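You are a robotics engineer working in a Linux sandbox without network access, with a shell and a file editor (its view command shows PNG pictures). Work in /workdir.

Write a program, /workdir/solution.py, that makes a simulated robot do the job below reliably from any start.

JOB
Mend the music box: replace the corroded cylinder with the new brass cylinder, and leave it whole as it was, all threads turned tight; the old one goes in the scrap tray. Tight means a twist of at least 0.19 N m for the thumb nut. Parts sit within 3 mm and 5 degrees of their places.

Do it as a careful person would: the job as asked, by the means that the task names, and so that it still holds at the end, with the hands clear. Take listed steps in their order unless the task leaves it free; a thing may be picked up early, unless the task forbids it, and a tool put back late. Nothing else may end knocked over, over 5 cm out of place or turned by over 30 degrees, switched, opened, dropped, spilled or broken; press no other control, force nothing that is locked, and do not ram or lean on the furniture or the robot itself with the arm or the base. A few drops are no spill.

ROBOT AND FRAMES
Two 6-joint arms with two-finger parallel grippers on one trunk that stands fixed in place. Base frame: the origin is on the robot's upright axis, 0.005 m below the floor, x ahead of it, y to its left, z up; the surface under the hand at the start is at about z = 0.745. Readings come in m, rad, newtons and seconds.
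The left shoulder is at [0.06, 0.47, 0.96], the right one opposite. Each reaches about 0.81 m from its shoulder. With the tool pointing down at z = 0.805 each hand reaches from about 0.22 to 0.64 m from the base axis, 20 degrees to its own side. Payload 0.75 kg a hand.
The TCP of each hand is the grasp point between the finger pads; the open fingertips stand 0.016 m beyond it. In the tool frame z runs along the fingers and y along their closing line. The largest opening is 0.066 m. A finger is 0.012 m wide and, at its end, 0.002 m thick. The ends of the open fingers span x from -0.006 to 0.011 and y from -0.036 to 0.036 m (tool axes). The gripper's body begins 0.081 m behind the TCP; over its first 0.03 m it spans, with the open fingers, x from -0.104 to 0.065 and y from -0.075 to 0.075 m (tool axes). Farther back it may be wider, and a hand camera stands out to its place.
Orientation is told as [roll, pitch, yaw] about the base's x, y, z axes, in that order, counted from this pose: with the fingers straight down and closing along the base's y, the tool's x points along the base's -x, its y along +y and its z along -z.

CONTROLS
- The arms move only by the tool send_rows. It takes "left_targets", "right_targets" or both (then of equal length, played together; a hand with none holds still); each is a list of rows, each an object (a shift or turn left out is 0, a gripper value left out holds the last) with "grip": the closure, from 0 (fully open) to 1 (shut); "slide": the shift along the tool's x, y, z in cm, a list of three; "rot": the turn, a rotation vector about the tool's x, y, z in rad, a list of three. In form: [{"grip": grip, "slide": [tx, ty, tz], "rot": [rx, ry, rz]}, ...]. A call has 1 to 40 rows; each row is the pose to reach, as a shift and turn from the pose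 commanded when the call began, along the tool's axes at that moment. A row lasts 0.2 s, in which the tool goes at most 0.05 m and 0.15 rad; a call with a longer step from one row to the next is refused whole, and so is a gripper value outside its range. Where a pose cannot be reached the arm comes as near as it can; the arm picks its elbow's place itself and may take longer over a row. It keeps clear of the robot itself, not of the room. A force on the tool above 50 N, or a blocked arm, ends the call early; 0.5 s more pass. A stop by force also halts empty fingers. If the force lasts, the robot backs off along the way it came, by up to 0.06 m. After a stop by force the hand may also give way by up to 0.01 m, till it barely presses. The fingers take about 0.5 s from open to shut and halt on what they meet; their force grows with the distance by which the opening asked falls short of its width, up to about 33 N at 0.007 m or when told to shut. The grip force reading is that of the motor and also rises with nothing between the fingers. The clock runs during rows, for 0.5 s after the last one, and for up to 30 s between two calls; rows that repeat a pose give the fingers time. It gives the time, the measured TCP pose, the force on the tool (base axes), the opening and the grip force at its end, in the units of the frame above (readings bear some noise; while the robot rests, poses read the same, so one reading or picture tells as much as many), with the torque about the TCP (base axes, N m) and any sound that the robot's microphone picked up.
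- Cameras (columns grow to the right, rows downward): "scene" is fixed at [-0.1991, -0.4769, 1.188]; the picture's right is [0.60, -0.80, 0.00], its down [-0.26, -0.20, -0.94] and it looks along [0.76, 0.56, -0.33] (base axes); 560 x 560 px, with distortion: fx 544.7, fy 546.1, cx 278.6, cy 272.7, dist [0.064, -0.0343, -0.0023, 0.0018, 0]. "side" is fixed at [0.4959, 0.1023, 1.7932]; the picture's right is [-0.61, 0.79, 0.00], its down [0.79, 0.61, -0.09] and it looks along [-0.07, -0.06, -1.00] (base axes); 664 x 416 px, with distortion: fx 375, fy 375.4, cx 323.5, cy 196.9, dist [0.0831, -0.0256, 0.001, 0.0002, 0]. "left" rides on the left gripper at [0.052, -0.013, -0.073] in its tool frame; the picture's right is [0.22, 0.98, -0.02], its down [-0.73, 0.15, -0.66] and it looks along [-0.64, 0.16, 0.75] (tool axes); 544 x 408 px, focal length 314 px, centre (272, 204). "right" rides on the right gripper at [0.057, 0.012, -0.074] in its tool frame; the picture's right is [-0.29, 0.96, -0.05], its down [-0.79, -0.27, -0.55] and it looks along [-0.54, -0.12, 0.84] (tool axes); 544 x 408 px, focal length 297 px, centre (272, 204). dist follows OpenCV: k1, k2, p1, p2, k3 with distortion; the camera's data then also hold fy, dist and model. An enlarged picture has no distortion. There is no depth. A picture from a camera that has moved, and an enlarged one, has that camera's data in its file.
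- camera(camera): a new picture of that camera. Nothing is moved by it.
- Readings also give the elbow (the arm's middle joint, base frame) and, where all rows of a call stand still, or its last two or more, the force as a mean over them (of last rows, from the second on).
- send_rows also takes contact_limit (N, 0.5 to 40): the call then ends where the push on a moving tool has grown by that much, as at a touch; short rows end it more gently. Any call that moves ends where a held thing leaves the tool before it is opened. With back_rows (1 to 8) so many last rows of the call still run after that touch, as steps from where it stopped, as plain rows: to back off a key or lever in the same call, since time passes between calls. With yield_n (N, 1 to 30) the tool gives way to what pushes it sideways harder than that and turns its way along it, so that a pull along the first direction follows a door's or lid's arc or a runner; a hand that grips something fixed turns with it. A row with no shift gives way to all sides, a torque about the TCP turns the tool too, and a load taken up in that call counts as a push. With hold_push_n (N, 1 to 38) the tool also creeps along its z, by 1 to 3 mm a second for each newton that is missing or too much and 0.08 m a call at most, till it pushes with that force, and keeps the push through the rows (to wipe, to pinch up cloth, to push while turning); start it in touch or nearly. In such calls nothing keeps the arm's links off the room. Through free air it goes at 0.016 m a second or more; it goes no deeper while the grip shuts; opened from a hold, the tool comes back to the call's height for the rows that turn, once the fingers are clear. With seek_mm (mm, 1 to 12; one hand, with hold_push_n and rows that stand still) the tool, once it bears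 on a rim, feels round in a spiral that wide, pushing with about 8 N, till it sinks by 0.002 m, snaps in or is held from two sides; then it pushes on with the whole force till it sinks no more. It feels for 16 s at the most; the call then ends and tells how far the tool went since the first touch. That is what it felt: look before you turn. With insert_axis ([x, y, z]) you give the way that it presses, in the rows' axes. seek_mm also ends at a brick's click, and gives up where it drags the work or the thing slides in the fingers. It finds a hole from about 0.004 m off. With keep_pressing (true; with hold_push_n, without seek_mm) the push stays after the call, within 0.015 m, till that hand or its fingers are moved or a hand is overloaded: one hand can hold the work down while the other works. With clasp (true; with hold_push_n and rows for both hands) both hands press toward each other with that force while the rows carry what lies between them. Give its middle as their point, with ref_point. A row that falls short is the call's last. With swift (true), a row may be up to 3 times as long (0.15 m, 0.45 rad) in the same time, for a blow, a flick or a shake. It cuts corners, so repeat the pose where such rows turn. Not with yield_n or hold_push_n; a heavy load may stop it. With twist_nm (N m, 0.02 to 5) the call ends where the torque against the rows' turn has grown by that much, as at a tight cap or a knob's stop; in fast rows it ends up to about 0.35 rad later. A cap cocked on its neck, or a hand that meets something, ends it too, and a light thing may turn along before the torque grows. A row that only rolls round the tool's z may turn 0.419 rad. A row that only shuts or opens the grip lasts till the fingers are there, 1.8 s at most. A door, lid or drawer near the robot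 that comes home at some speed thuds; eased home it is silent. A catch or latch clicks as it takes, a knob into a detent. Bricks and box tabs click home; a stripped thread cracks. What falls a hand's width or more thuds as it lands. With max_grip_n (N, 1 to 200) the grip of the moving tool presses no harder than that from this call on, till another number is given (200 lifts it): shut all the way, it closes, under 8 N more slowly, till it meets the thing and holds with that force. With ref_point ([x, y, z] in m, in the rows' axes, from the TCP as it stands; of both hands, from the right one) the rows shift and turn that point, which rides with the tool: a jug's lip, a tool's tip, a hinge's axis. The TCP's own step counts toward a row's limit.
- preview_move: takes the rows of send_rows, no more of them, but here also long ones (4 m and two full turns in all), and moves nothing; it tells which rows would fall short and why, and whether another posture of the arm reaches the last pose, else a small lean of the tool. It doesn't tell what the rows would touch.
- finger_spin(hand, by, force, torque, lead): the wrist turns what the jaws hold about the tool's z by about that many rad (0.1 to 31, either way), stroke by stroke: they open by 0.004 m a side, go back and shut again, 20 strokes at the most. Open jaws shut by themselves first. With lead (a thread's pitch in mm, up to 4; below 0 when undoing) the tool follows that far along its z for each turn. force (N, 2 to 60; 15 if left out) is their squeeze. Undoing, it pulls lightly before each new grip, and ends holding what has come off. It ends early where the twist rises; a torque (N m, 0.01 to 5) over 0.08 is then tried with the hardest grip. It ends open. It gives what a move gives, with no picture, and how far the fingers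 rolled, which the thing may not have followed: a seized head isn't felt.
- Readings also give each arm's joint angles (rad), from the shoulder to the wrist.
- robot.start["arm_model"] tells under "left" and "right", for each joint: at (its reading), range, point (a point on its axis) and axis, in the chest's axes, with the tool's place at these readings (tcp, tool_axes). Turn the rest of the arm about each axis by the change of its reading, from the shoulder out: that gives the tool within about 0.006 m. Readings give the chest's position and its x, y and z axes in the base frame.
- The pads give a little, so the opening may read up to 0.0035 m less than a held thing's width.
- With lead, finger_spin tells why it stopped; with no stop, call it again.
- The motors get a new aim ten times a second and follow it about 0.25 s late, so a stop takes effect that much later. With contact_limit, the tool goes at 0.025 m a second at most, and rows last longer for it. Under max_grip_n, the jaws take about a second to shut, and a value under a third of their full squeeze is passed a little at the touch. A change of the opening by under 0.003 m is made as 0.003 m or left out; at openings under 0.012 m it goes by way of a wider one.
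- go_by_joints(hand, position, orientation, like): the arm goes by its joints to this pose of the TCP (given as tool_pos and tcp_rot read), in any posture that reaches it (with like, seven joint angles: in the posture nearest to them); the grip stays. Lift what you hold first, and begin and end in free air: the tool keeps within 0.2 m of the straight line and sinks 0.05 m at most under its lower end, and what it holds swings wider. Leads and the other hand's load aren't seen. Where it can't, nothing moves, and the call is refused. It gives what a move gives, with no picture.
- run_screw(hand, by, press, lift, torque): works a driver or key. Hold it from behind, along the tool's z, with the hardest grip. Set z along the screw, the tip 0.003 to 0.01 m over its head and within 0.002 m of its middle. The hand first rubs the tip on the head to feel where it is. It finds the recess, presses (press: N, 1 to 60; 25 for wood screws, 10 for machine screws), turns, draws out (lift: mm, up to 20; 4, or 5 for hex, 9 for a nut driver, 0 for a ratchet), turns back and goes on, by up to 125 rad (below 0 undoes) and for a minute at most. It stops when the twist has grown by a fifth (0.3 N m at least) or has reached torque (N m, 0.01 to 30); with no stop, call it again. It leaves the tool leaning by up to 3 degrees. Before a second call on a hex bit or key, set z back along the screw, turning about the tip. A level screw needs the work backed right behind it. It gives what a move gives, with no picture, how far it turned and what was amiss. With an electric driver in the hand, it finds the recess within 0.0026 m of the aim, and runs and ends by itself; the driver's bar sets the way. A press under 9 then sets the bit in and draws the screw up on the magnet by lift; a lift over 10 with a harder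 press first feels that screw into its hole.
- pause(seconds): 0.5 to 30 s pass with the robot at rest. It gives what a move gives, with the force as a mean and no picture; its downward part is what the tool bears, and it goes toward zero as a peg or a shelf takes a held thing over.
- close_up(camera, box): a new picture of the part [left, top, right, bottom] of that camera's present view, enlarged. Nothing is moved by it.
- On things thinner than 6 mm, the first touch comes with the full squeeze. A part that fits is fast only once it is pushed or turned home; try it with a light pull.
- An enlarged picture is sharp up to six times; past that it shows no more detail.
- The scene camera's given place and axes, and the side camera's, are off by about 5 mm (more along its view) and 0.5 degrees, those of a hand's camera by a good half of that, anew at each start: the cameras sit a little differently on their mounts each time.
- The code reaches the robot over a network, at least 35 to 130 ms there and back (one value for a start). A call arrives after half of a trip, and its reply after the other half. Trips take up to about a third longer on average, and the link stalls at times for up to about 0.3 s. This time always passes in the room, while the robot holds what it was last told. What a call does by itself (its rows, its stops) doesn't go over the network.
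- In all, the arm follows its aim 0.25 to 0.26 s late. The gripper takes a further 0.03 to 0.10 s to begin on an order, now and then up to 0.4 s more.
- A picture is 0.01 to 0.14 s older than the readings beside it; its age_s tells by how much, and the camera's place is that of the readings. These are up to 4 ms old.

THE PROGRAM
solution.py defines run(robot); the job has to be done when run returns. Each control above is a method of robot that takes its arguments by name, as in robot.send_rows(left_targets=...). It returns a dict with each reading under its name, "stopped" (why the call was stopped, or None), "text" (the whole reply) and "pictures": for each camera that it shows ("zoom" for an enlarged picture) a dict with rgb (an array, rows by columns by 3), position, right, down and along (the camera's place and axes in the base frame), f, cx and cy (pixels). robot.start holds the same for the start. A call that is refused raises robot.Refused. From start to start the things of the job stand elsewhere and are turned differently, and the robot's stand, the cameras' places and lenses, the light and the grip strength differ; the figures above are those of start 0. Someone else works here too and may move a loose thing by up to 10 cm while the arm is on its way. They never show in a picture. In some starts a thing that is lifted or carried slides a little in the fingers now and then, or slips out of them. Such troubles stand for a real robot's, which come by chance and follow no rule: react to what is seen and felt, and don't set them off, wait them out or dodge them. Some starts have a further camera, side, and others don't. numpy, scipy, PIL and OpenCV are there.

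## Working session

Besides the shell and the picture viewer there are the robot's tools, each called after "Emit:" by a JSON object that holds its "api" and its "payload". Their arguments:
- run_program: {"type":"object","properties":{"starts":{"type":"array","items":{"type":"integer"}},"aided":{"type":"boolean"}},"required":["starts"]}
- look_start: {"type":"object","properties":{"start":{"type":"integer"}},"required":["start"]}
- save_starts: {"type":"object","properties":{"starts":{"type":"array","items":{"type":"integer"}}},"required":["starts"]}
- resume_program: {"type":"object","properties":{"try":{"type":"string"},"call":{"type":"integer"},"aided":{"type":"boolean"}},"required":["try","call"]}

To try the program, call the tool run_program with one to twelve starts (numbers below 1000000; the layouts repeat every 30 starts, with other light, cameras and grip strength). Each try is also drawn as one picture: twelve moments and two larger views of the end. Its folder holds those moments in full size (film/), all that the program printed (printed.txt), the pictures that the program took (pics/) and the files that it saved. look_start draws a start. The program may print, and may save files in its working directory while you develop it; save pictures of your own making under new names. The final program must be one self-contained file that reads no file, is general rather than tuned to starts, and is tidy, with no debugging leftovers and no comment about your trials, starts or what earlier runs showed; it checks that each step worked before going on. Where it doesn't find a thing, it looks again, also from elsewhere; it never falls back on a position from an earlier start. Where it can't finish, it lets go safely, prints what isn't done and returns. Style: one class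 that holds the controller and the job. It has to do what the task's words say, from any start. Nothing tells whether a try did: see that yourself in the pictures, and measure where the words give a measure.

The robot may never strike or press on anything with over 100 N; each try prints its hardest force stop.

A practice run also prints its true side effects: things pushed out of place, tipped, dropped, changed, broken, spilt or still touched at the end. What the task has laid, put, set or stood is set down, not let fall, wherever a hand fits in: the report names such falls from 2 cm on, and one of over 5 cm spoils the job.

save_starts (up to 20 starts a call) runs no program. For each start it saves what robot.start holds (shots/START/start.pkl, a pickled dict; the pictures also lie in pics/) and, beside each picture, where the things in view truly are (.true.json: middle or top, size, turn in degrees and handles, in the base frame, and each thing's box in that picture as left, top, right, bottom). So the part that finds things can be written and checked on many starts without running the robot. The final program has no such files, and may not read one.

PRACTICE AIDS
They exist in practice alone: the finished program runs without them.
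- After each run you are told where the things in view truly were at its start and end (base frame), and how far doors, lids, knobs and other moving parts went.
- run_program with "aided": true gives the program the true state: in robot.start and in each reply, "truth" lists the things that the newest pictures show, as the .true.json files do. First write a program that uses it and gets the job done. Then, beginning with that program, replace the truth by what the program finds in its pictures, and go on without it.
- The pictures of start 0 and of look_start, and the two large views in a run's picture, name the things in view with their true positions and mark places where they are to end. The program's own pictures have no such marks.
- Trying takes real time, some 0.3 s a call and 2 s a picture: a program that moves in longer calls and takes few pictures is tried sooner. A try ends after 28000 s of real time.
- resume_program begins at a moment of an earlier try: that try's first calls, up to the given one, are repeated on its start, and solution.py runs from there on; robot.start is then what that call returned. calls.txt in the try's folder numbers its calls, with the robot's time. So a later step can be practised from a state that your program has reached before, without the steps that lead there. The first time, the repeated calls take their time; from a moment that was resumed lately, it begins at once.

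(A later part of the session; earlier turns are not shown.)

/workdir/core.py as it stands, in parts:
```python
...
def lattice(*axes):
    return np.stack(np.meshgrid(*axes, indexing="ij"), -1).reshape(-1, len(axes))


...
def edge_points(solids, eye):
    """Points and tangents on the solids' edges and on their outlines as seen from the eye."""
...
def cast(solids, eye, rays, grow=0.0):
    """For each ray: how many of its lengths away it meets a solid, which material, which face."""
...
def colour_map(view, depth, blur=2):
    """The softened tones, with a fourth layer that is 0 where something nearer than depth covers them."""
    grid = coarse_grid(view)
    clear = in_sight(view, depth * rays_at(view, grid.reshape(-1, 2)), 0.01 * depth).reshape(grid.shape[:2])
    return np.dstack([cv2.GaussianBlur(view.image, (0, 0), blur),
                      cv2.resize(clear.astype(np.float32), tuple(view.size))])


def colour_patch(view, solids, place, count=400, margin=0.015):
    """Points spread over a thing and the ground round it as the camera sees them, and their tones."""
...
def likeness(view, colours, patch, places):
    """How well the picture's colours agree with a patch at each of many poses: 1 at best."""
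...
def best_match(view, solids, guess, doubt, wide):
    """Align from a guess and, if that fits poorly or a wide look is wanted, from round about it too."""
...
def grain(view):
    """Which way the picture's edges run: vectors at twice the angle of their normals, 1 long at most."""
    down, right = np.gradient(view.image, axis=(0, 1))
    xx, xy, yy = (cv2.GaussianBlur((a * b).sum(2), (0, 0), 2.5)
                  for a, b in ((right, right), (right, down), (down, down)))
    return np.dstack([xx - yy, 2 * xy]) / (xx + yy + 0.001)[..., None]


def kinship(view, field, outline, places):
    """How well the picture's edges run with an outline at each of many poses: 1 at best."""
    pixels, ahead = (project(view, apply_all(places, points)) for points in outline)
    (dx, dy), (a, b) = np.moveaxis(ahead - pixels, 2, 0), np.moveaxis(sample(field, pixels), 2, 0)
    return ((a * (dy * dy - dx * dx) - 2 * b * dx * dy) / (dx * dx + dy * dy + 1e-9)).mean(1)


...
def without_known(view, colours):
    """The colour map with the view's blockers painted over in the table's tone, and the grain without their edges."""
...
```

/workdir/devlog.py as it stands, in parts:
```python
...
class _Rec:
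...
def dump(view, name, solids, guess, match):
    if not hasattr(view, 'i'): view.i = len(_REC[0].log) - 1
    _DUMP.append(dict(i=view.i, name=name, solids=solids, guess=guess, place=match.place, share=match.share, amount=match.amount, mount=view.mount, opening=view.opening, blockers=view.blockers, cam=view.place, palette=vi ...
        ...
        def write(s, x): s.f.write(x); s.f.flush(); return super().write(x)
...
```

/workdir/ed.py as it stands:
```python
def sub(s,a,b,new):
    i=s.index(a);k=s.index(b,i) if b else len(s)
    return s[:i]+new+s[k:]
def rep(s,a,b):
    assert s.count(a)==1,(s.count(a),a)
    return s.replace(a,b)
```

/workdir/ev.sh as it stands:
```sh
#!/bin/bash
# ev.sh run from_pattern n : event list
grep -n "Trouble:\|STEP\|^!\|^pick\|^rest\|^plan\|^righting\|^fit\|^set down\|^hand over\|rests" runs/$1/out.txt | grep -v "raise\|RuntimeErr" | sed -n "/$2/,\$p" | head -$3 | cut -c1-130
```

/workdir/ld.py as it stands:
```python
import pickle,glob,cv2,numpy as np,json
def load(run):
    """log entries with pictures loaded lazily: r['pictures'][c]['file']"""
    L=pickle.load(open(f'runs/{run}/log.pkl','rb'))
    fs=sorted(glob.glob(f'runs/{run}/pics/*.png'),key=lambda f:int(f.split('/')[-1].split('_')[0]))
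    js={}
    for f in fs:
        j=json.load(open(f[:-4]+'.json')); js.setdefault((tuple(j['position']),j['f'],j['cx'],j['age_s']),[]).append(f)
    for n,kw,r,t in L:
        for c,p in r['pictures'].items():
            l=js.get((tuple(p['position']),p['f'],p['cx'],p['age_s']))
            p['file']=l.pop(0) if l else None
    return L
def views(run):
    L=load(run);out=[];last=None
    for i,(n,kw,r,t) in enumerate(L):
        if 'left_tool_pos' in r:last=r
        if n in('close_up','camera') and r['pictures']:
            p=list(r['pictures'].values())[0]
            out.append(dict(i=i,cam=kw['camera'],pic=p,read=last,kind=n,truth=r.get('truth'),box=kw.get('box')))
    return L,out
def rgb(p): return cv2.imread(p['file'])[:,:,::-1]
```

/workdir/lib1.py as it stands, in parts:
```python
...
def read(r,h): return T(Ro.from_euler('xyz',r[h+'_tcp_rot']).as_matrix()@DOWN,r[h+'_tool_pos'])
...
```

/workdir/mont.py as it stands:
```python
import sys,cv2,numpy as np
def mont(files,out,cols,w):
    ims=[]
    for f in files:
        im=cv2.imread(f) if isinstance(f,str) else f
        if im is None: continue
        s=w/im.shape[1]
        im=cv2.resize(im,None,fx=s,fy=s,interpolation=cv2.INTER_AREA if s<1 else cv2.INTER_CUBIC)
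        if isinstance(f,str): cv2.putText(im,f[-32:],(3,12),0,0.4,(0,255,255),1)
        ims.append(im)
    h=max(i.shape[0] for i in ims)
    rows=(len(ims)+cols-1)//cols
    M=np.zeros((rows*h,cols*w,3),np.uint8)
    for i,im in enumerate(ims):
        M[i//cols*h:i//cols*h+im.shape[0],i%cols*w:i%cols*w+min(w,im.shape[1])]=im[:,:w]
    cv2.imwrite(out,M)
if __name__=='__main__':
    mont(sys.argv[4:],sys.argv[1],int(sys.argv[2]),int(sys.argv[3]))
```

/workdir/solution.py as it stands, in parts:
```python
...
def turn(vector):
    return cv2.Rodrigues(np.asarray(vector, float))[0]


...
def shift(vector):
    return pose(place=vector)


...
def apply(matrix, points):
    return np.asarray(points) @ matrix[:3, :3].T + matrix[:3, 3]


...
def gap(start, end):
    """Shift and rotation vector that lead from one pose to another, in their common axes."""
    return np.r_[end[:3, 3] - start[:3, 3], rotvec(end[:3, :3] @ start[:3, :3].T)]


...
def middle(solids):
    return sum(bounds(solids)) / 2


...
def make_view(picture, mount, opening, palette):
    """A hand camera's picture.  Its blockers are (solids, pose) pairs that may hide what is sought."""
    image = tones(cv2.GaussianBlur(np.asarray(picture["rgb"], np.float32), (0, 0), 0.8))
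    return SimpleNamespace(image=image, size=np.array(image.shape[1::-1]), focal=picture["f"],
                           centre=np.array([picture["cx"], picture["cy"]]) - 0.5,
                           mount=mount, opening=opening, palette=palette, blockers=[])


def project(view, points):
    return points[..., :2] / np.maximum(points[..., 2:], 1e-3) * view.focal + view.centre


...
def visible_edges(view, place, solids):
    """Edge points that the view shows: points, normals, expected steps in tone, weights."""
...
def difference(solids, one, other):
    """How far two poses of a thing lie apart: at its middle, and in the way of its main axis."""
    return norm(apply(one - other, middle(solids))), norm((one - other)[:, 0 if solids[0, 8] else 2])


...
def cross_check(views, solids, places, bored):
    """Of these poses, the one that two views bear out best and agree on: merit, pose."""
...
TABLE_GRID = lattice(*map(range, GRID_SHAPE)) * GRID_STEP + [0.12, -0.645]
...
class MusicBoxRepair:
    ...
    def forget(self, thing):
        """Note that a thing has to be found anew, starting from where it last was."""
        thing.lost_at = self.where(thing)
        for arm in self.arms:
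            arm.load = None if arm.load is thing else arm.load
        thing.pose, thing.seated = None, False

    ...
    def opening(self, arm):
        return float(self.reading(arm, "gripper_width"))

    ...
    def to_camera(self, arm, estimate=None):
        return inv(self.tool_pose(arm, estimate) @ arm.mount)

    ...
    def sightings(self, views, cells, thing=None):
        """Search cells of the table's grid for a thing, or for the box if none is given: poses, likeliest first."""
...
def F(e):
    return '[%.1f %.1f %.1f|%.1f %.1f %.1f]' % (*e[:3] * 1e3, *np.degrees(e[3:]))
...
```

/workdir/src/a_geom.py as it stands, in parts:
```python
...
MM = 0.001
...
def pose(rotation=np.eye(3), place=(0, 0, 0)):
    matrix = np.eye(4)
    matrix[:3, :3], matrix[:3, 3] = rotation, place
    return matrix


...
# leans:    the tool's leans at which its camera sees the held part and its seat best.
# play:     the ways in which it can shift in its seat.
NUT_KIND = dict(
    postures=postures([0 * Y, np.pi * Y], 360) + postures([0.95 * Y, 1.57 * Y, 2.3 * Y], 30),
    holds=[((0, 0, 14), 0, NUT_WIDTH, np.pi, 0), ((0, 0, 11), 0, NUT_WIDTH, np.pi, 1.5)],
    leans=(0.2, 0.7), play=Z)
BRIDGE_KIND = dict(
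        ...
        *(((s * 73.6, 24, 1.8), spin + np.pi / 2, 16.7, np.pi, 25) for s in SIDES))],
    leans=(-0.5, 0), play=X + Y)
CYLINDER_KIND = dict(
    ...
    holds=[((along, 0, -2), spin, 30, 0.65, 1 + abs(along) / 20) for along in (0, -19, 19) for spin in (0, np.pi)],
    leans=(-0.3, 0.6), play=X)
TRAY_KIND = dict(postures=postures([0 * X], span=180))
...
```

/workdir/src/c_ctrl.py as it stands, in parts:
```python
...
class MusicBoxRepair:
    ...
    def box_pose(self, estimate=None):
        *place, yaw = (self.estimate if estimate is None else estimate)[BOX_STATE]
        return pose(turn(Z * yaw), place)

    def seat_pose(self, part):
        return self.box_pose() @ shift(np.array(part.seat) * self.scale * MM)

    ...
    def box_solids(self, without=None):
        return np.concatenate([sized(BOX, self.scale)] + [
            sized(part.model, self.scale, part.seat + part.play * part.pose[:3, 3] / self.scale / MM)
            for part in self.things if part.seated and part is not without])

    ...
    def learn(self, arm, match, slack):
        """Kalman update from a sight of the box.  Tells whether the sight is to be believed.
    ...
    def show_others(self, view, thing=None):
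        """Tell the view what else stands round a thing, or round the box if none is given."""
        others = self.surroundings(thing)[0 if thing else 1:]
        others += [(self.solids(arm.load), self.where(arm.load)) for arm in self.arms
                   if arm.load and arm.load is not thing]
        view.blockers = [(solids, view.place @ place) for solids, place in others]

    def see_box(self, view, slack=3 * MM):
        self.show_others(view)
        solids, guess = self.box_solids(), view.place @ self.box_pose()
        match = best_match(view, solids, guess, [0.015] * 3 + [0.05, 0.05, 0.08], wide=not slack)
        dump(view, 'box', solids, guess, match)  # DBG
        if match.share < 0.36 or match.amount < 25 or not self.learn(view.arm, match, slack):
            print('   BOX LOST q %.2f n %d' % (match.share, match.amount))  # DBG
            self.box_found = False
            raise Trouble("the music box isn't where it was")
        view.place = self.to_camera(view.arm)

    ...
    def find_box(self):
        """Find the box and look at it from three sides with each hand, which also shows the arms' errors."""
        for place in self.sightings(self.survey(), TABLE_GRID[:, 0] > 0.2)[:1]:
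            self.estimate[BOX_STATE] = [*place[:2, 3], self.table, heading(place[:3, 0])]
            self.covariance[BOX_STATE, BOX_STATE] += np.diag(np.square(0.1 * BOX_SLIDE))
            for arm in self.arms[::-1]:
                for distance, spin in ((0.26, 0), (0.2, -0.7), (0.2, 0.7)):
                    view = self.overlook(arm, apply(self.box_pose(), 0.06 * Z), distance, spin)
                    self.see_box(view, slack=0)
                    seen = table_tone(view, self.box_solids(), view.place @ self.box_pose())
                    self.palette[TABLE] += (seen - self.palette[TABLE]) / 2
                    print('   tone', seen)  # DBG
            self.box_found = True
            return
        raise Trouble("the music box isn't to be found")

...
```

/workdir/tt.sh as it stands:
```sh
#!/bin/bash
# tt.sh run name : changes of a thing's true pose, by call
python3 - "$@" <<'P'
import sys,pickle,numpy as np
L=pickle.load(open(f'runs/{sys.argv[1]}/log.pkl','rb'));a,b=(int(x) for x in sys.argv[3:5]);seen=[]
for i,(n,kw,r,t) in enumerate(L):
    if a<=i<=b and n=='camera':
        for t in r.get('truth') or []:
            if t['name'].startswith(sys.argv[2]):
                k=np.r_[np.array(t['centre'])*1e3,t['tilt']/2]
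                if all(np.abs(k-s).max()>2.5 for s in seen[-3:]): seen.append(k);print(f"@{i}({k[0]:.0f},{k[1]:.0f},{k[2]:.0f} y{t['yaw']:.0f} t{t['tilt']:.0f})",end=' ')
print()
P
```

View /workdir/v/a.png

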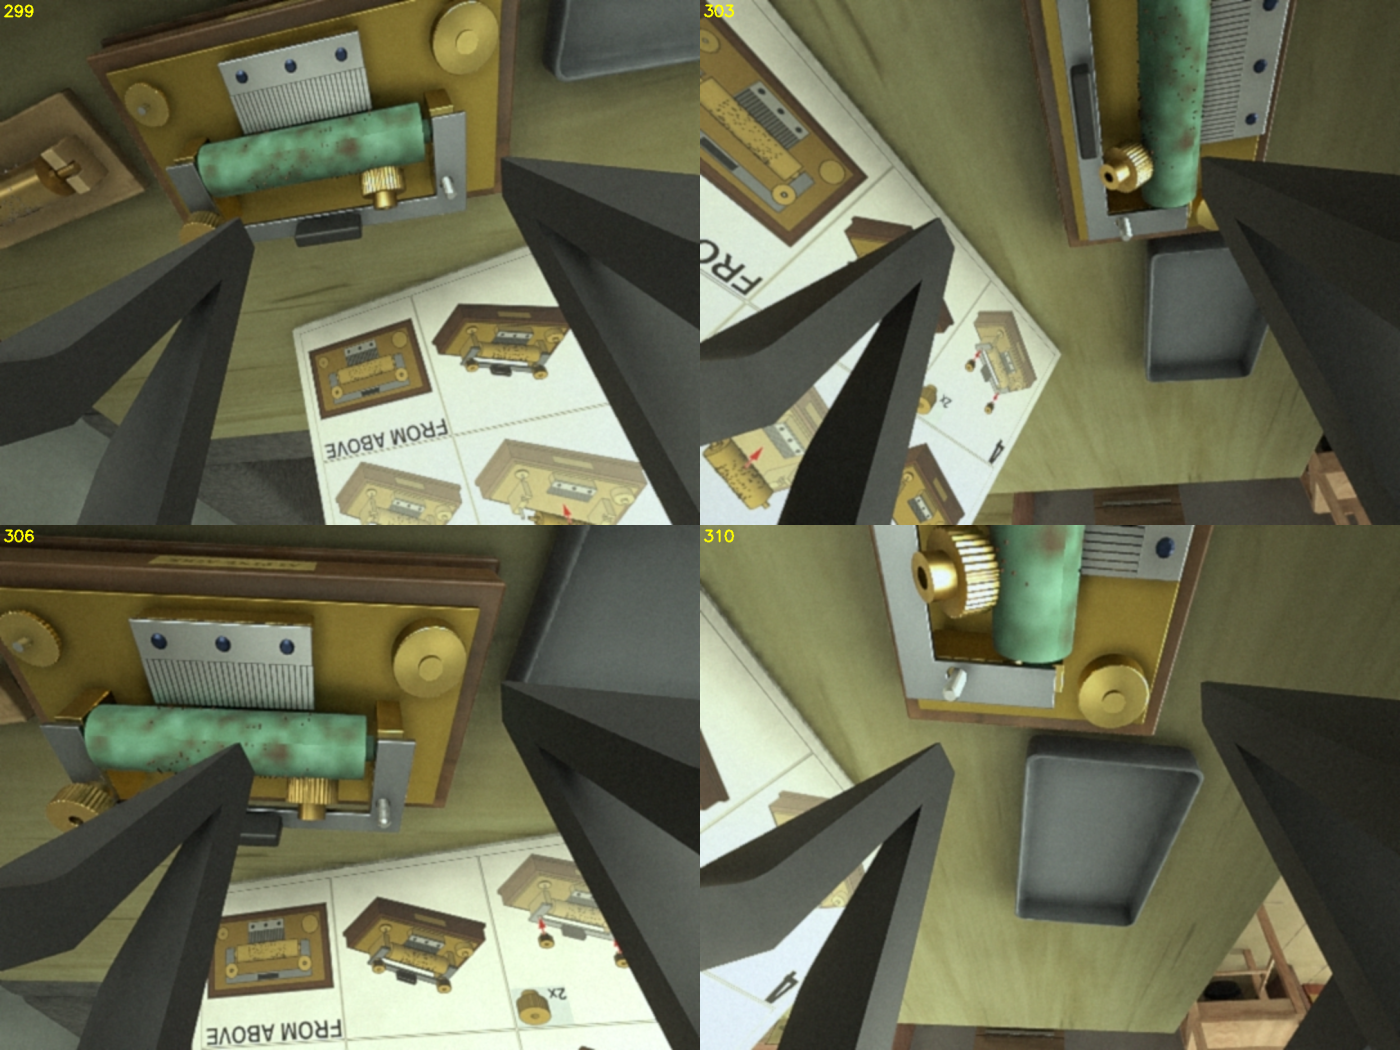

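```bash
cd /workdir && export OMP_NUM_THREADS=1 OPENBLAS_NUM_THREADS=1 && cp -r src src_ctx9a && python3 - <<'P'
from ed import *
s=open('src/c_ctrl.py').read()
s=rep(s,"part.seat + part.play * part.pose[:3, 3] / self.scale / MM)","part.seat + Z * part.pose[2, 3] / self.scale / MM * (part in self.nuts))")
s=rep(s,'''        self.show_others(view)
        solids, guess = self.box_solids(), view.place @ self.box_pose()
''','''        """Measure the box.  The bridge has play on its studs, so it only hides edges and lends none."""
        self.show_others(view)
        if self.bridge.seated:
            view.blockers.append((self.solids(self.bridge), view.place @ self.seat_pose(self.bridge)))
        solids, guess = self.box_solids(without=self.bridge), view.place @ self.box_pose()
''')
s=rep(s,"match.amount < 25","match.amount < 12")
open('src/c_ctrl.py','w').write(s)
s=open('src/a_geom.py').read()
s=rep(s,"# play:     the ways in which it can shift in its seat.\n","")
s=rep(s,", play=Z)",")");s=rep(s,", play=X + Y)",")");s=rep(s,", play=X)",")")
open('src/a_geom.py','w').write(s)
P
./mk.sh devlog.py; cat g5.py | head -60; cat mock.py | head -70
```

```text
from m1 import *
import os
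for run in sorted(r for r in os.listdir('runs') if r[:3] in('015','016')):
    M=maps(run);d,vs=M[0];sur=M[-1][0]['sur'] if run[:3]=='015' else M[[len(m[0]['sur'])>=4 for m in M].index(True)][0]['sur']
    P=np.c_[TABLE_GRID,np.full(len(TABLE_GRID),d['est'][26])]
    tr=(abs(apply(inv(sur[3][1]),P))[:,:2]<[0.09,0.04]).all(1)
    line=''
    for v in vs:
        v.blockers=[(s,v.place@p) for s,p in d['sur']];S=apply(v.place,P);seen=in_sight(v,S,3*MM)
        tone=sample(cv2.GaussianBlur(v.image,(0,0),2),project(v,S)[None])[0]
        far=seen&(P[:,0]>0.55)&(abs(P[:,1])<0.4)&(tone[:,2]<0.3)&(tone[:,0]>4.9)
        f=lambda m,q:'%.1f'%np.percentile(tone[m,0],q) if m.sum()>60 else ' - '
        line+=' | '+f(far,70)+' '+f(tr&seen,70)+' '+f(seen&(P[:,0]<0.6),90)
    print(run[-2:],line)
"""planning-only dry run: perfect vision, dead-band joints; checks limits and hand clearance"""
import sys,pickle,io,contextlib,traceback,time
import solution as S
from solution import *
from reach import things
class Bot:
    Refused=KeyError
    def __init__(s,start): s.start=start;s.r=dict(start);s.log=[];s.warn=set()
    def bind(s,j): s.j=j;s.cmd={a.name:a.command for a in j.arms};s.q={a.name:j.angles(a) for a in j.arms}
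    def aim(s,a,c):
        q=inverse(a,c);w,f=s.j.leads(a,q);s.cmd[a.name]=c
        where=[x.name for x in traceback.extract_stack() if x.filename.endswith('solution.py') and x.name not in('repair','attempt','send','follow','travel')]
        if (q<a.limits[:,0]+.09).any() or (q>a.limits[:,1]-.09).any() or q[4]<.1 or norm(gap(forward(a,q)[0],c))>.002: s.warn.add(f'LIMIT {a.name} {where} {np.flatnonzero((q<a.limits[:,0]+.09)|(q>a.limits[:,1]-.09))}')
        q=s.q[a.name]=np.clip(s.q[a.name],q-w-f,q-w+f);P=forward(a,q)[0]
        if P[2,3]<s.j.table+.2 and s.j.room(apply(P,HAND),a.load).min()<.002: s.warn.add(f'HIT {a.name} {where}')
        s.r=dict(s.r,stopped=None,text='',**{a.name+'_tool_pos':P[:3,3],a.name+'_tcp_rot':Rotation.from_matrix(P[:3,:3]@POINTING_DOWN).as_euler('xyz'),a.name+'_joint angles':np.insert(q,2,0)})
    def send_rows(s,**k):
        (n,rows),=k.items();a=getattr(s.j,n[:-8]);c=s.cmd[a.name];s.log.append(0)
        for w in rows[2::3]+rows[-1:]: s.aim(a,c@pose(turn(w['rot']),np.array(w['slide'])/100))
        if 'grip' in w: s.r[a.name+'_gripper_width']=.066*(1-w['grip'])
        return s.r
    def go_by_joints(s,hand,position,orientation,like):
        s.aim(getattr(s.j,hand),pose(Rotation.from_euler('xyz',orientation).as_matrix()@POINTING_DOWN,position));return s.r
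class J(MusicBoxRepair):
    def look(s,arm): return SimpleNamespace(arm=arm,place=s.to_camera(arm))
    def see(s,*a,**k): return True
    def see_box(s,*a,**k): return True
    def settle(s,arm,goal,*a): s.travel(arm,goal)
    def lower(s,arm,goal): s.travel(arm,shift(Z*(.012 if goal[2,3]<s.table+.04 else .002))@goal);return True
    def close_on(s,arm,part,width): s.grip(arm,width);arm.held_width=width
    def unscrew(s,nut):
        p=s.plan_strokes(nut);s.reach_round(p,-p.swing);s.regrip(p,-p.swing);s.twist(p,2*p.swing,0);s.let_go(p.arm);nut.pose=shift(Z*.005)
    def screw_down(s,nut): s.unscrew(nut);nut.tight=True;nut.pose=np.eye(4)
    def map_table(s,v): pass
    def locate(s,t,arm=None):
        if t.pose is None:
            s.look_round(np.r_[t.lost_at[:2,3],s.table+.03],0.28);s.look_round(t.lost_at[:3,3],0.18)
            P=s.put;up=P[2,:3]
            if t in s.nuts:
                a=np.arccos(up[2]);a=0 if a<.45 else .94 if a<1.25 else np.pi/2 if a<2.1 else np.pi;new=np.r_[up[:2]/norm(up[:2])*np.sin(a),np.cos(a)]
            else:
                a=np.degrees(np.arctan2(up[1],up[2]));a=np.radians(0 if -70<a<85 else -97 if -136<a<0 else 162);new=np.array([0,np.sin(a),np.cos(a)])
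            R=P[:3,:3]@Rotation.align_vectors([up],[new])[0].as_matrix();t.pose=pose(R,[*P[:2,3],s.table-lowest(s.solids(t),R[2])])
    def set_down(s,arm,place): s.put=place;super().set_down(arm,place)
def setup(n):
    bot=Bot(pickle.load(open(f'shots/{n}/start.pkl','rb')));j=J(bot);bot.bind(j);T={t['name']:t for t in things(n)};b=T['music box'];z=b['foot_top_z'][0]
    tp=lambda t:pose(turn(Z*np.radians(t['yaw'])),[*t['centre'][:2],z])
    j.estimate[24:]=[*b['centre'][:2],z,np.radians(b['yaw']),b['size'][0]/.24]
    j.box_found=j.left.calibrated=j.right.calibrated=True;j.holder=j.new.pose=tp(T['cylinder holder'])@shift(Z*.034*j.scale);j.tray.pose=tp(T['scrap tray'])
    P=np.c_[TABLE_GRID,np.full(len(TABLE_GRID),z)];room=j.room(P);on=P[room<.001]
    j.pale=np.zeros(len(P),bool)
    if 'music box leaflet' in T: u=apply(inv(tp(T['music box leaflet'])),P);j.pale=(abs(u[:,0])<.22)&(u[:,1]>-.1)
    j.bare=(room>.008)&(P[:,0]>on[:,0].min()-.02)&(P[:,1]>on[:,1].min()-.04)&(room<.2)&~j.pale
    return j,bot
if __name__=='__main__':
  for n in map(int,sys.argv[2:]):
    j,bot=setup(n);buf=io.StringIO();t=time.time();err=''
    try:
        with contextlib.redirect_stdout(buf): j.repair()
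    except Exception: err=traceback.format_exc()[-400:]
    print(n,'%.0fs'%(time.time()-t),*bot.warn,err,*['| '+l.split('[',1)[-1].replace('right','R').replace('left','L').replace('thumb nut','').replace('spin ','s').replace('lean ','l').translate({39:None,34:None,91:None,93:None}) for l in buf.getvalue().split('\n') if l.startswith(tuple(sys.argv[1].split(',')))])
```

```bash
cd /workdir && export OMP_NUM_THREADS=1 OPENBLAS_NUM_THREADS=1 && python3 - <<'P'
from ed import *
s=open('src/c_ctrl.py').read()
s=sub(s,'    def see_box(self','        dump(view, \'box\'','''    def see_box(self, view, afresh=False):
        """Measure the box.  Once it is found, the bridge lends it no edges, as that has play on the studs."""
        self.show_others(view)
        solids, guess = self.box_solids(without=None if afresh else self.bridge), view.place @ self.box_pose()
        if self.bridge.seated and not afresh:
            view.blockers.append((self.solids(self.bridge), view.place @ self.seat_pose(self.bridge)))
        match = best_match(view, solids, guess, [0.015] * 3 + [0.05, 0.05, 0.08], wide=afresh)
''')
s=rep(s,"self.learn(view.arm, match, slack)","self.learn(view.arm, match, 0 if afresh else 3 * MM)")
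s=rep(s,"self.see_box(view, slack=0)","self.see_box(view, afresh=True)")
open('src/c_ctrl.py','w').write(s)
P
./mk.sh devlog.py; cat > q3.py <<'P'
"""where did dropped parts end up (box frame)?"""
import pickle,os,numpy as np,re
for run in sorted(os.listdir('runs')):
    if run[:3] not in('016','018','020','022') or not os.path.exists(f'runs/{run}/log.pkl'): continue
    L=pickle.load(open(f'runs/{run}/log.pkl','rb'));txt=open(f'runs/{run}/out.txt').read()
    for m in re.finditer(r'Trouble: (.*(?:INJECT|slip|left the|leaves|lost).*)\n!  @ (\d+) (\w+) (.*)',txt):
        i=int(m[2]);nm={'left':'thumb','righ':'thumb','brid':'beari','corr':'corro','bras':'brass'}[m[4][:4]]
        T={};
        for n,kw,r,t in L[i:i+60]:
            tr=r.get('truth') or []
            if n=='camera':
                for t in tr:
                    if t['name']=='music box': T['b']=t
                    if t['name'].startswith(nm): T.setdefault(tuple(np.round(np.array(t['centre'])/0.02)),t)
                if len(T)>2 or len(T)>1 and nm!='thumb': break
        if 'b' not in T: T['b']=[t for e in L[:i] for t in e[2].get('truth') or [] if t['name']=='music box'][-1]
        b=T.pop('b');a=np.radians(b['yaw']);R=np.array([[np.cos(a),np.sin(a)],[-np.sin(a),np.cos(a)]])
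        out=[]
        for t in T.values():
            p=R@(np.array(t['centre'][:2])-b['centre'][:2])*1e3;z=(t['centre'][2]-b['foot_top_z'][0])*1e3
            out.append('(%.0f,%.0f,%.0f t%d)'%(*p,z,t['tilt']))
        print(run[:3],run[9:],i,m[1][:3],m[3],m[4][:7],*out)
P
python3 q3.py
```

```text
016 66 673 sto scrap corrode (-4,-0,65 t4)
016 66 698 sto scrap corrode (-5,-10,71 t54)
016 67 769 sto put_in bridge (107,195,15 t4)
016 68 619 sto put_in brass c (234,-54,32 t0)
018 104 674 sto take_off bridge (322,129,10 t0)
018 108 617 sto scrap corrode (-1,9,72 t138)
020 121 578 sto take_off bridge (11,157,4 t162)
020 121 699 INJ scrap corrode (-394,-448,-724 t72)
020 122 582 INJ take_off bridge (1,18,85 t0)
020 122 585 INJ take_off bridge (1,18,85 t0)
020 123 616 INJ scrap corrode (1,0,62 t157)
020 123 702 INJ put_in brass c (244,23,32 t0)
020 124 632 INJ take_off right t (34,-133,9 t0) (1,-97,9 t0)
020 124 702 INJ take_off bridge (148,136,9 t0)
020 126 293 INJ take_off left th (-239,-47,9 t180) (66,25,79 t0)
020 126 782 INJ take_off bridge (-66,75,3 t162)
020 126 1089 the take_off bridge (-207,-101,93 t45)
020 128 483 INJ take_off right t (-52,131,9 t0) (90,-9,50 t0)
020 128 548 INJ take_off right t (-52,131,9 t0) (146,-110,9 t0)
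020 129 180 INJ take_off left th (-75,28,91 t0) (74,29,89 t0)
020 129 1247 INJ fasten right t (-75,28,89 t0) (185,104,10 t0)
020 131 778 INJ put_in bridge (-227,208,10 t0)
020 131 872 INJ fasten left th (-220,305,10 t0) (37,-134,10 t0)
020 132 529 INJ take_off right t (-35,-134,10 t0) (66,26,84 t0)
020 132 673 INJ take_off right t (-35,-134,10 t0) (31,37,80 t180)
020 135 562 INJ take_off bridge (59,102,17 t12)
020 135 818 INJ fasten left th (291,168,14 t90) (158,222,11 t0)
020 139 663 INJ put_in brass c (135,-117,15 t171)
020 139 808 INJ fasten left th (-74,144,10 t0) (-160,125,10 t0)
022 150 730 INJ put_in bridge (-325,55,10 t0)
022 150 831 INJ fasten left th (-190,4,10 t0) (303,59,10 t0)
022 151 291 INJ take_off left th (-37,27,78 t133) (74,29,89 t0)
022 154 632 INJ take_off right t (29,-130,9 t0) (-30,-130,9 t0)
022 154 697 INJ take_off bridge (5,104,9 t0)
022 154 776 INJ scrap corrode (-312,-157,18 t121)
022 155 294 INJ take_off left th (27,139,10 t0) (72,28,87 t0)
022 155 561 INJ take_off bridge (-38,147,16 t12)
022 155 666 INJ scrap corrode (-33,-92,15 t137)
022 156 528 INJ take_off right t (-163,-30,9 t0) (320,-157,12 t90)
022 156 638 INJ take_off right t (-163,-30,9 t0) (345,-122,9 t0)
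022 157 584 INJ take_off right t (-178,-75,9 t0) (67,26,87 t0)
022 157 719 INJ take_off right t (-178,-77,9 t0) (269,4,12 t90)
022 157 842 INJ take_off bridge (163,240,9 t0)
022 157 1555 sto fasten right t (-67,25,80 t0) (165,4,9 t0)
022 162 297 INJ take_off left th (-45,-132,10 t0) (67,25,80 t0)
022 162 709 INJ put_in brass c (94,-279,36 t25)
022 162 869 INJ fasten left th (-58,-97,10 t0) (45,116,10 t0)
022 163 611 INJ take_off right t (-31,-137,10 t0) (163,-23,13 t90)
022 163 677 INJ take_off right t (-31,-137,10 t0) (283,-45,13 t90)
022 163 890 INJ put_in brass c (59,-154,15 t176)
022 164 585 INJ take_off right t (184,43,10 t0) (161,29,10 t0)
022 164 764 INJ put_in brass c (208,-73,43 t18)
022 164 891 INJ fasten left th (291,100,10 t180) (156,22,10 t0)
022 166 677 INJ put_in brass c (259,-6,32 t135)
022 166 718 INJ put_in brass c (258,-1,32 t175)
022 166 1183 INJ fasten right t (-74,28,89 t0) (200,93,11 t0)
022 167 665 INJ scrap corrode (-217,40,38 t7)
022 167 708 INJ scrap corrode (-225,34,38 t10)
022 167 798 INJ put_in brass c (262,-59,36 t0)
022 167 932 sto fasten left th
022 167 1077 sto fasten left th
022 168 685 INJ put_in brass c (282,-61,30 t45)
022 168 792 INJ put_in bridge (-241,138,10 t0)
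022 168 1237 INJ fasten right t (-71,27,84 t0) (-185,82,10 t0)
```

```bash
cd /workdir && ./ev.sh 022_start154 "@ 697" 60 | grep -v "make out" | head -42; ./tt.sh 022_start154 beari 690 3000; ./tt.sh 022_start154 "music box" 690 3000;  ./ev.sh 022_start155 "@ 666" 40 | grep -v "make out" | head -32; ./tt.sh 022_start155 corro 660 3000; ./tt.sh 022_start155 "music box" 660 3000
```

```text
458:!  @ 697 take_off bridge
491:!  search bridge @ 702
508:STEP scrap corroded cylinder @ 737
509:plan corroded cylinder ["13.7 ['right a19 w29 spin 0 lean -0.2', 'left a-19 w29 spin 0 lean 0.0']"]
510:pick corroded cylinder
521:hand over corroded cylinder
536:set down corroded cylinder
537:Trouble: INJECTED slip
538:!  @ 776 scrap corroded cylinder
562:!  search corroded cylinder @ 781
579:STEP put_in brass cylinder @ 811
580:plan brass cylinder ["3.7 ['right a0 w29 spin 0 lean -0.2']"]
581:pick brass cylinder
590:fit brass cylinder
615:STEP put_in bridge @ 858
616:plan bridge ['inf []']
623:righting bridge inf left a0 w8 spin 0 lean -0.8
624:Trouble: the bridge is out of reach
625:!  @ 879 put_in bridge
645:STEP put_in bridge @ 887
646:plan bridge ['inf []']
653:righting bridge inf left a0 w8 spin 0 lean -0.8
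654:Trouble: the bridge is out of reach
655:!  @ 908 put_in bridge
675:STEP put_in bridge @ 916
676:plan bridge ['inf []']
683:righting bridge inf left a0 w8 spin 0 lean -0.8
684:Trouble: the bridge is out of reach
685:!  @ 937 put_in bridge
705:STEP put_in bridge @ 945
706:plan bridge ['inf []']
713:righting bridge inf left a0 w8 spin 0 lean -0.8
714:Trouble: the bridge is out of reach
715:!  @ 966 put_in bridge
735:STEP put_in bridge @ 974
736:plan bridge ['inf []']
743:righting bridge inf left a0 w8 spin 0 lean -0.8
744:Trouble: the bridge is out of reach
745:!  @ 995 put_in bridge
765:STEP put_in bridge @ 1003
766:plan bridge ['inf []']
773:righting bridge inf left a0 w8 spin 0 lean -0.8
@691(581,-174,819 y-109 t0) @695(579,-175,843 y-109 t1) @705(661,-208,750 y-104 t0) 
@691(564,-168,784 y-109 t0) @691(821,-25,873 y-100 t0) @705(826,-25,873 y-99 t0) 
457:!  @ 666 scrap corroded cylinder
483:!  search corroded cylinder @ 671
497:STEP scrap corroded cylinder @ 700
498:plan corroded cylinder ['inf []']
505:righting corroded cylinder inf left a0 w30 spin 0 lean -0.6
506:Trouble: the corroded cylinder is out of reach
507:!  @ 719 scrap corroded cylinder
528:STEP scrap corroded cylinder @ 733
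529:plan corroded cylinder ['inf []']
536:righting corroded cylinder inf left a0 w30 spin 0 lean -0.6
537:Trouble: the corroded cylinder is out of reach
538:!  @ 753 scrap corroded cylinder
559:STEP scrap corroded cylinder @ 767
560:plan corroded cylinder ['inf []']
567:righting corroded cylinder inf left a0 w30 spin 0 lean -0.6
568:Trouble: the corroded cylinder is out of reach
569:!  @ 787 scrap corroded cylinder
590:STEP scrap corroded cylinder @ 801
591:plan corroded cylinder ['inf []']
598:righting corroded cylinder inf left a0 w30 spin 0 lean -0.6
599:Trouble: the corroded cylinder is out of reach
600:!  @ 820 scrap corroded cylinder
621:STEP scrap corroded cylinder @ 834
622:plan corroded cylinder ['inf []']
629:righting corroded cylinder inf left a0 w30 spin 0 lean -0.6
630:Trouble: the corroded cylinder is out of reach
631:!  @ 854 scrap corroded cylinder
652:STEP scrap corroded cylinder @ 868
653:plan corroded cylinder ['inf []']
660:righting corroded cylinder inf left a0 w30 spin 0 lean -0.6
661:Trouble: the corroded cylinder is out of reach
662:!  @ 888 scrap corroded cylinder
@663(406,-182,827 y-150 t1) @674(391,-85,749 y-151 t137) 
@663(407,-181,779 y-150 t0) @663(819,-246,867 y-104 t0) 
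```

```bash
cd /workdir && export OMP_NUM_THREADS=1 OPENBLAS_NUM_THREADS=1 && cat mkres.py e14.py e14a.py; cat f4.py | head -50
```

```text
"""mkres.py run: writes res.py, which completes robot.start on a resumed try (append after devlog.py)"""
import sys,pickle,numpy as np
s=pickle.load(open(f'runs/{sys.argv[1]}/log.pkl','rb'))[0][2]
def pl(x): return {k:pl(v) for k,v in x.items()} if isinstance(x,dict) else np.array(x).tolist()
d={k:pl(s[k]) for k in('arm_model','chest axes','chest position')}
open('res.py','w').write(f'''
_run2 = run
def run(robot):
    start = {{**{d!r}, **robot.start}}
    start['pictures'] = {{c: robot.camera(camera=c)['pictures'][c] for c in ('left', 'right')}}
    robot.start = start
    _run2(robot)
''')

def run(robot):
    """resume test: parts already off; LOOSE = names -> rough place"""
    j=MusicBoxRepair(robot);j.troubled=True
    for t in j.things:
        if t.name in LOOSE: t.seated=False;t.pose=None;t.lost_at=shift([*LOOSE[t.name],.75])
    for act,done,part in STEPS(j): print('! done',j.achieve(act,done,part))

LOOSE={'left thumb nut':(.59,.39),'right thumb nut':(.53,-.27),'bridge':(.46,.08)}
STEPS=lambda j:[(j.take_off,j.is_off,j.bridge),(j.put_in,j.is_in,j.bridge)]
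from f2 import *
items,p=pickle.load(open('f3.pkl','rb'));fp,mounts=pickle.load(open('fb.pkl','rb'))
for it in items:
    if it['v']['cam'] in('left','right'): it['v']['mount']=T(p=[.0015,0,0])@mounts[it['run'],it['v']['cam']]
p.update(th=3,ptop=70,cy2=-15,cylz=67,gz0=47,cz=58)
sd={k:.01 for k in'top nh fz gz0 cz'.split()}
p=bundle(items,build,p,sd,[(12,7,4),(5,),(4,),(4,),(4,),(4,)],pad=.001)
pickle.dump((items,p),open('f4.pkl','wb'))
```

```bash
cd /workdir && export OMP_NUM_THREADS=1 OPENBLAS_NUM_THREADS=1 && cat > st.py <<'P'
"""offline: rebuild the job's state near a call of a run (estimate from the nearest table map)"""
import sys,pickle,time
from solution import *
import solution as S
from ld import load,rgb
from mont import mont
S.dump=lambda *a:None
def job_at(run,i):
    L=load(run);D=pickle.load(open(f'runs/{run}/dump.pkl','rb'))
    j=MusicBoxRepair(SimpleNamespace(start=L[0][2],log=[],Refused=KeyError));m=min((d for d in D if d['name']=='map'),key=lambda d:abs(d['at']-i))
    j.estimate=m['est'].copy();j.palette=m['palette'];j.bare,j.pale=m['bare'],m['pale']
    for a,mt in zip(j.arms,m['mounts']): a.mount=mt
    j.L=L;return j
def view_at(j,i):
    n,kw,r,t=j.L[i];arm=getattr(j,kw['camera']);j.readings=next(e[2] for e in j.L[i::-1] if 'left_tool_pos' in e[2])
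    p=r['pictures'][arm.name];im=rgb(p);v=make_view({**p,'rgb':im},arm.mount,j.opening(arm),j.palette);v.arm,v.place,v.rgb,v.truth=arm,j.to_camera(arm),im,r.get('truth');return v
def show(v,items,s=2):
    im=cv2.resize(v.rgb[:,:,::-1],None,fx=s,fy=s,interpolation=cv2.INTER_CUBIC)
    for solids,place,col in items:
        pts=visible_edges(v,v.place@place,solids)[0]
        for x,y in project(v,apply(v.place@place,pts)): cv2.circle(im,(int((x+.5)*s*4),int((y+.5)*s*4)),4,col,-1,cv2.LINE_AA,2)
    return im
P
cat > q4.py <<'P'
from st import *
j=job_at('022_start151',299);nut=j.nuts[0];j.forget(nut);sol=j.solids(nut)
views=[view_at(j,i) for i in (299,303)]
B=j.box_pose();true=B@pose(turn(X*np.radians(133)),[-.037,.027,.078])@shift(-middle(sol))
for v in views: j.show_others(v,nut)
w,p=cross_check(views,sol,[true],True);print('true merit',w,F(gap(true,p)),apply(p,middle(sol)))
t=time.time();near=norm(TABLE_GRID-nut.lost_at[:2,3],axis=1)<0.2
P=j.sightings(views,near,nut);print(time.time()-t,[(round(a*1e3),round(b,1)) for a,b in (difference(sol,q,p) for q in P[:30])])
mont([show(v,[(sol,p,(0,255,0))]+[(sol,q,(0,0,255)) for q in P[:6]]) for v in views],'v/a.png',2,800)
P
python3 q4.py
```

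```text
true merit 1.2783989159215723 [-0.8 -0.0 0.9|0.5 2.3 0.0] [ 0.426  -0.0972  0.8107]
   sightings 0.57[638. -84. 760.] 0.50[429. -81. 821.] 0.47[ 604. -158.  756.] 0.42[ 603. -156.  757.]
8.925783395767212 [(215, np.float64(0.8)), (16, np.float64(0.5)), (201, np.float64(2.0)), (199, np.float64(2.0)), (20, np.float64(1.7)), (191, np.float64(2.0)), (203, np.float64(0.3)), (93, np.float64(1.4)), (213, np.float64(0.8)), (215, np.float64(1.4)), (219, np.float64(1.3)), (218, np.float64(1.0)), (18, np.float64(1.8)), (15, np.float64(1.9)), (23, np.float64(1.7)), (16, np.float64(1.9)), (211, np.float64(2.0)), (219, np.float64(1.5)), (17, np.float64(1.7)), (213, np.float64(1.6))]
```

View /workdir/v/a.png

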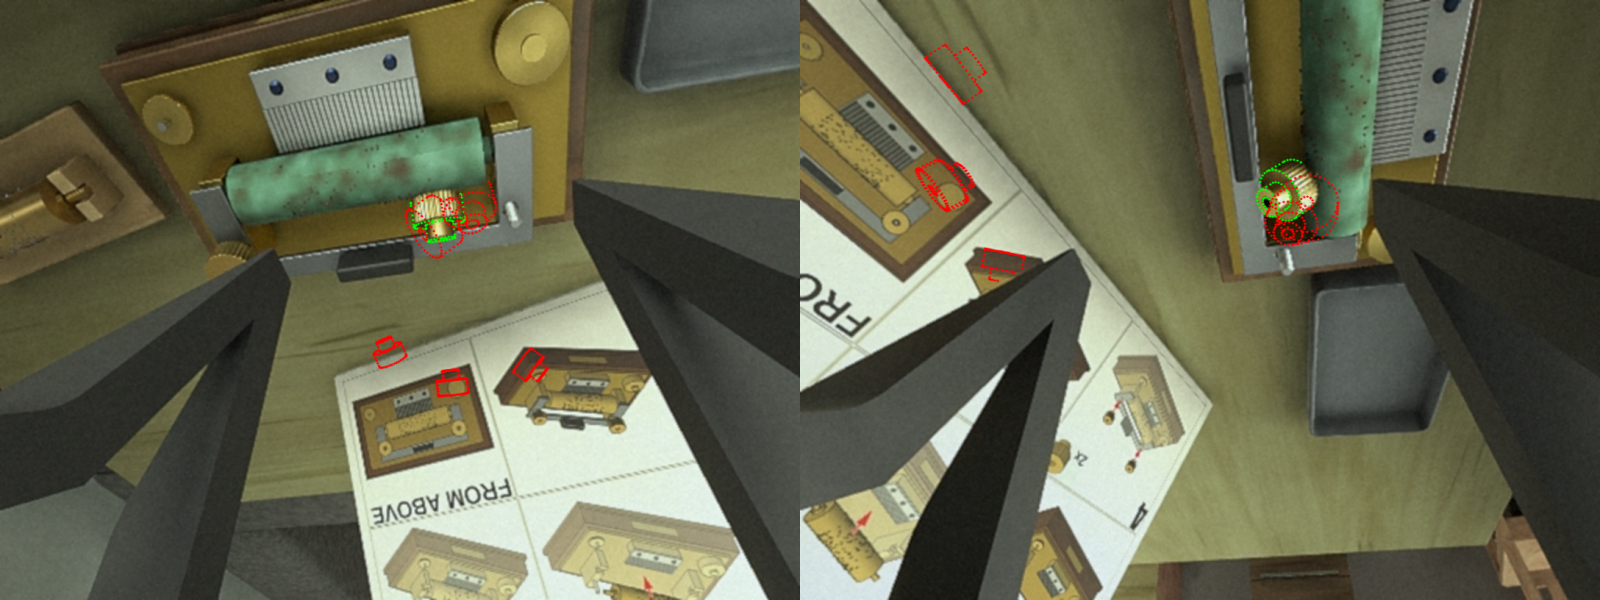

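```bash
cd /workdir && export OMP_NUM_THREADS=1 OPENBLAS_NUM_THREADS=1 && cat > q5.py <<'P'
"""make_out cases for nuts: old result vs two-view lattice search"""
from st import *
import re
def outline(solids, eye):
    points, tangents = edge_points(solids, eye)
    seen = np.flatnonzero(cast(solids, eye, points - eye, -0.3 * MM)[0] > 0.999)
    seen = seen[::len(seen) // 100 + 1]
    return points[seen], (points + MM * tangents)[seen]
def tri(views, solids, turns, centre, known=True, cw=0):
    spots = centre + 4 * MM * lattice(*3 * [range(-7, 8)]);out=[]
    cols=[colour_map(v, 0.13, blur=3) for v in views]
    fields = [without_known(v, c)[1] if known else grain(v)*c[...,3:] for v,c in zip(views,cols)]
    for t in turns:
        places = np.tile(t, (len(spots), 1, 1)); places[:, :3, 3] = spots - t[:3, :3] @ middle(solids)
        score = sum(kinship(v, f, outline(solids, inv(v.place @ places[len(spots) // 2])[:3, 3]), np.float32(v.place) @ places) for v, f in zip(views, fields))
        if cw: score=score+cw*sum(likeness(v,c,colour_patch(SimpleNamespace(palette=v.palette,blockers=[]),solids,v.place@places[len(spots)//2],80),np.float32(v.place)@places) for v,c in zip(views,cols))
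        out.append((score.max(), places[score.argmax()].astype(float)))
    return [p for s, p in sorted(out, key=lambda e: -e[0])]
def cases(run):
    L=load(run);cam=[i for i,e in enumerate(L) if e[0]=='camera' and e[2].get('truth')];n=-1;out=[]
    for l in open(f'runs/{run}/out.txt'):
        if l.startswith('   T '): n+=1
        m=re.match(r'!  make out (left|right) +([\d.]+) \[(\S+) (\S+) (\S+)\|(\S+) (\S+) (\S+)\]',l)
        if m: out.append((cam[n-1],cam[n],m[1],float(m[2]),pose(turn(np.radians([float(x) for x in m.groups()[5:]])),[float(x)*MM for x in m.groups()[2:5]])))
    return out
if __name__=='__main__':
  for run in sys.argv[1:]:
    for a,b,which,w0,p0 in cases(run)[:24]:
        j=job_at(run,a);views=[view_at(j,i) for i in (a,b)];nut=j.nuts[which=='right'];j.forget(nut);sol=j.solids(nut)
        T=[t for v in views for t in v.truth if t['name'].startswith('thumb')]
        other=j.nuts[which!='right']
        if not any(norm(np.array(t['centre'])-j.seat_pose(other)[:3,3])<0.025 for t in T): j.forget(other)
        for v in views: j.show_others(v,nut)
        v=views[1];centre=apply(inv(v.place)@inv(v.mount),v.mount[:3,3]+0.18*np.array([-0.36,0,0.93]))
        def err(p):
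            if not T: return 'none'
            t=min(T,key=lambda t:norm(apply(p,middle(sol))-t['centre']));return '%3.0fmm %3.0fdeg'%(1e3*norm(apply(p,middle(sol))-t['centre']),np.degrees(np.arccos(np.clip(p[2,2],-1,1)))-t['tilt'])
        line='%s %d c%3.0f old %.2f %s'%(run[9:],a,min([1e3*norm(centre-t['centre']) for t in T]+[999]),w0,err(p0))
        for k in((True,0),(True,0.5)):
            t=time.time();w,p=cross_check(views,sol,tri(views,sol,np.concatenate(nut.postures),centre,*k)[:12],True);line+=' | %.2f %s'%(w,err(p))
        print(line,'%.0fs'%(time.time()-t),flush=True)
P
(python3 q5.py 022_start151 > /tmp/a.txt &  python3 q5.py 020_start128 020_start132 020_start135 022_start156 022_start157 022_start163 022_start164 > /tmp/b.txt; wait; cat /tmp/a.txt /tmp/b.txt)
```

```text
151 306 c 78 old 0.37  74mm -75deg | 0.15  60mm -42deg | 0.22  63mm  -8deg 4s
151 314 c 61 old 0.50  70mm -11deg | 0.25  97mm -11deg | 0.21  67mm -40deg 4s
151 322 c191 old 0.02 173mm  63deg | 0.02 214mm 128deg | 0.17 214mm  46deg 4s
151 351 c 42 old 1.38   7mm   3deg | 0.16  43mm  84deg | 0.38  34mm  59deg 3s
151 359 c403 old 0.14 408mm 101deg | 0.07 410mm 101deg | 0.13 408mm 101deg 4s
151 369 c211 old 0.32 257mm -69deg | 0.21 247mm -84deg | 0.26 203mm -82deg 3s
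151 395 c 50 old 0.29  59mm -14deg | 0.24  22mm -77deg | 0.28  20mm -77deg 4s
151 402 c 80 old 0.63  87mm -61deg | 0.31  62mm -10deg | 0.31  62mm -10deg 4s
151 426 c 79 old 0.49  71mm -39deg | 0.21 111mm -73deg | 0.20  61mm -76deg 4s
151 434 c 61 old 0.43  74mm -16deg | 0.39  55mm -40deg | 0.44  64mm -47deg 4s
151 442 c183 old 0.50 195mm -60deg | 0.05 205mm -77deg | 0.19 193mm -42deg 4s
151 472 c411 old 0.03 428mm 102deg | 0.07 420mm  96deg | 0.07 420mm  96deg 4s
151 482 c 39 old 1.60   7mm   3deg | 0.20  42mm  84deg | 0.38  43mm  58deg 4s
151 490 c203 old 0.22 203mm  -0deg | 0.08 201mm -124deg | 0.33 203mm -81deg 4s
151 515 c 70 old 0.56  65mm -63deg | 0.26  61mm -42deg | 0.35  61mm  -5deg 4s
151 523 c 80 old 0.67  79mm -70deg | 0.43  72mm -78deg | 0.34  61mm -72deg 3s
151 531 c229 old 0.57 220mm 104deg | 0.20 228mm 120deg | 0.20 228mm 120deg 4s
151 553 c 18 old 0.67  19mm -22deg | 0.68   8mm -51deg | 0.51  23mm -36deg 4s
151 561 c 78 old 0.41  71mm -40deg | 0.13  87mm -83deg | 0.29  72mm -79deg 4s
151 570 c 79 old 0.56  72mm -63deg | 0.18  62mm -43deg | 0.46  79mm -72deg 4s
151 598 c408 old 0.15 402mm  98deg | 0.05 414mm  83deg | 0.10 411mm  95deg 4s
151 607 c425 old 0.06 463mm  82deg | 0.05 460mm  84deg | 0.05 451mm  63deg 4s
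151 617 c 38 old 1.47   7mm   3deg | 1.42   7mm   2deg | 0.34  54mm -73deg 4s
151 640 c 79 old 0.60  98mm -44deg | 0.46  72mm -70deg | 0.25  58mm  -5deg 4s
128 499 c 56 old 1.25   1mm   1deg | 0.31  30mm  54deg | 0.19  36mm  86deg 3s
128 563 c  3 old 2.40   2mm   1deg | 2.39   2mm   1deg | 2.39   2mm   1deg 3s
132 545 c  4 old 2.05   4mm   3deg | 0.54   7mm  40deg | 2.07   4mm   3deg 4s
132 689 c  6 old 2.75   4mm  -1deg | 2.74   4mm  -1deg | 2.74   4mm  -1deg 4s
132 762 c  4 old 3.04   6mm  -1deg | 0.68   9mm -30deg | 0.58   7mm  34deg 3s
132 841 c  4 old 2.95   7mm   2deg | 2.93   6mm   2deg | 2.93   6mm   2deg 3s
135 516 c 11 old 2.39   4mm   1deg | 2.39   4mm   1deg | 2.39   4mm   1deg 3s
135 796 c  4 old 2.55   5mm  -0deg | 2.49   5mm  -1deg | 2.49   5mm  -1deg 4s
135 834 c 18 old 2.22   5mm   2deg | 2.18   5mm   2deg | 2.18   5mm   2deg 4s
156 544 c191 old 0.53 177mm -25deg | 0.28 182mm  35deg | 0.36 182mm   6deg 4s
156 552 c361 old 0.32 364mm 141deg | 0.36 363mm  89deg | 0.22 360mm  46deg 3s
156 563 c177 old 0.14 194mm  52deg | 0.20 140mm  86deg | 0.23 139mm  86deg 3s
156 590 c  5 old 3.82   6mm  -2deg | 3.80   6mm  -2deg | 3.80   6mm  -2deg 3s
156 653 c  6 old 2.59   5mm   1deg | 2.45   5mm   2deg | 2.45   5mm   2deg 4s
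157 600 c  7 old 2.30   7mm   3deg | 2.29   7mm   3deg | 2.29   7mm   3deg 3s
157 735 c 10 old 2.07   9mm   1deg | 2.06   9mm   1deg | 2.06   9mm   1deg 4s
157 1571 c 11 old 2.33   7mm   2deg | 2.32   9mm   1deg | 2.32   9mm   1deg 4s
163 627 c  6 old 2.17   3mm   1deg | 0.95   4mm   3deg | 0.67   6mm -32deg 4s
163 693 c  4 old 3.42   3mm   1deg | 3.43   3mm   1deg | 3.43   3mm   1deg 3s
163 1386 c  4 old 2.68   1mm   1deg | 2.69   3mm   0deg | 2.69   3mm   0deg 4s
164 600 c 10 old 2.56   9mm   1deg | 1.92   9mm   1deg | 1.92   9mm   1deg 4s
164 906 c  7 old 3.05   6mm  -1deg | 3.05   6mm  -1deg | 3.05   6mm  -1deg 3s
164 984 c  6 old 2.17   7mm  -1deg | 2.17   7mm  -1deg | 2.17   7mm  -1deg 4s
```

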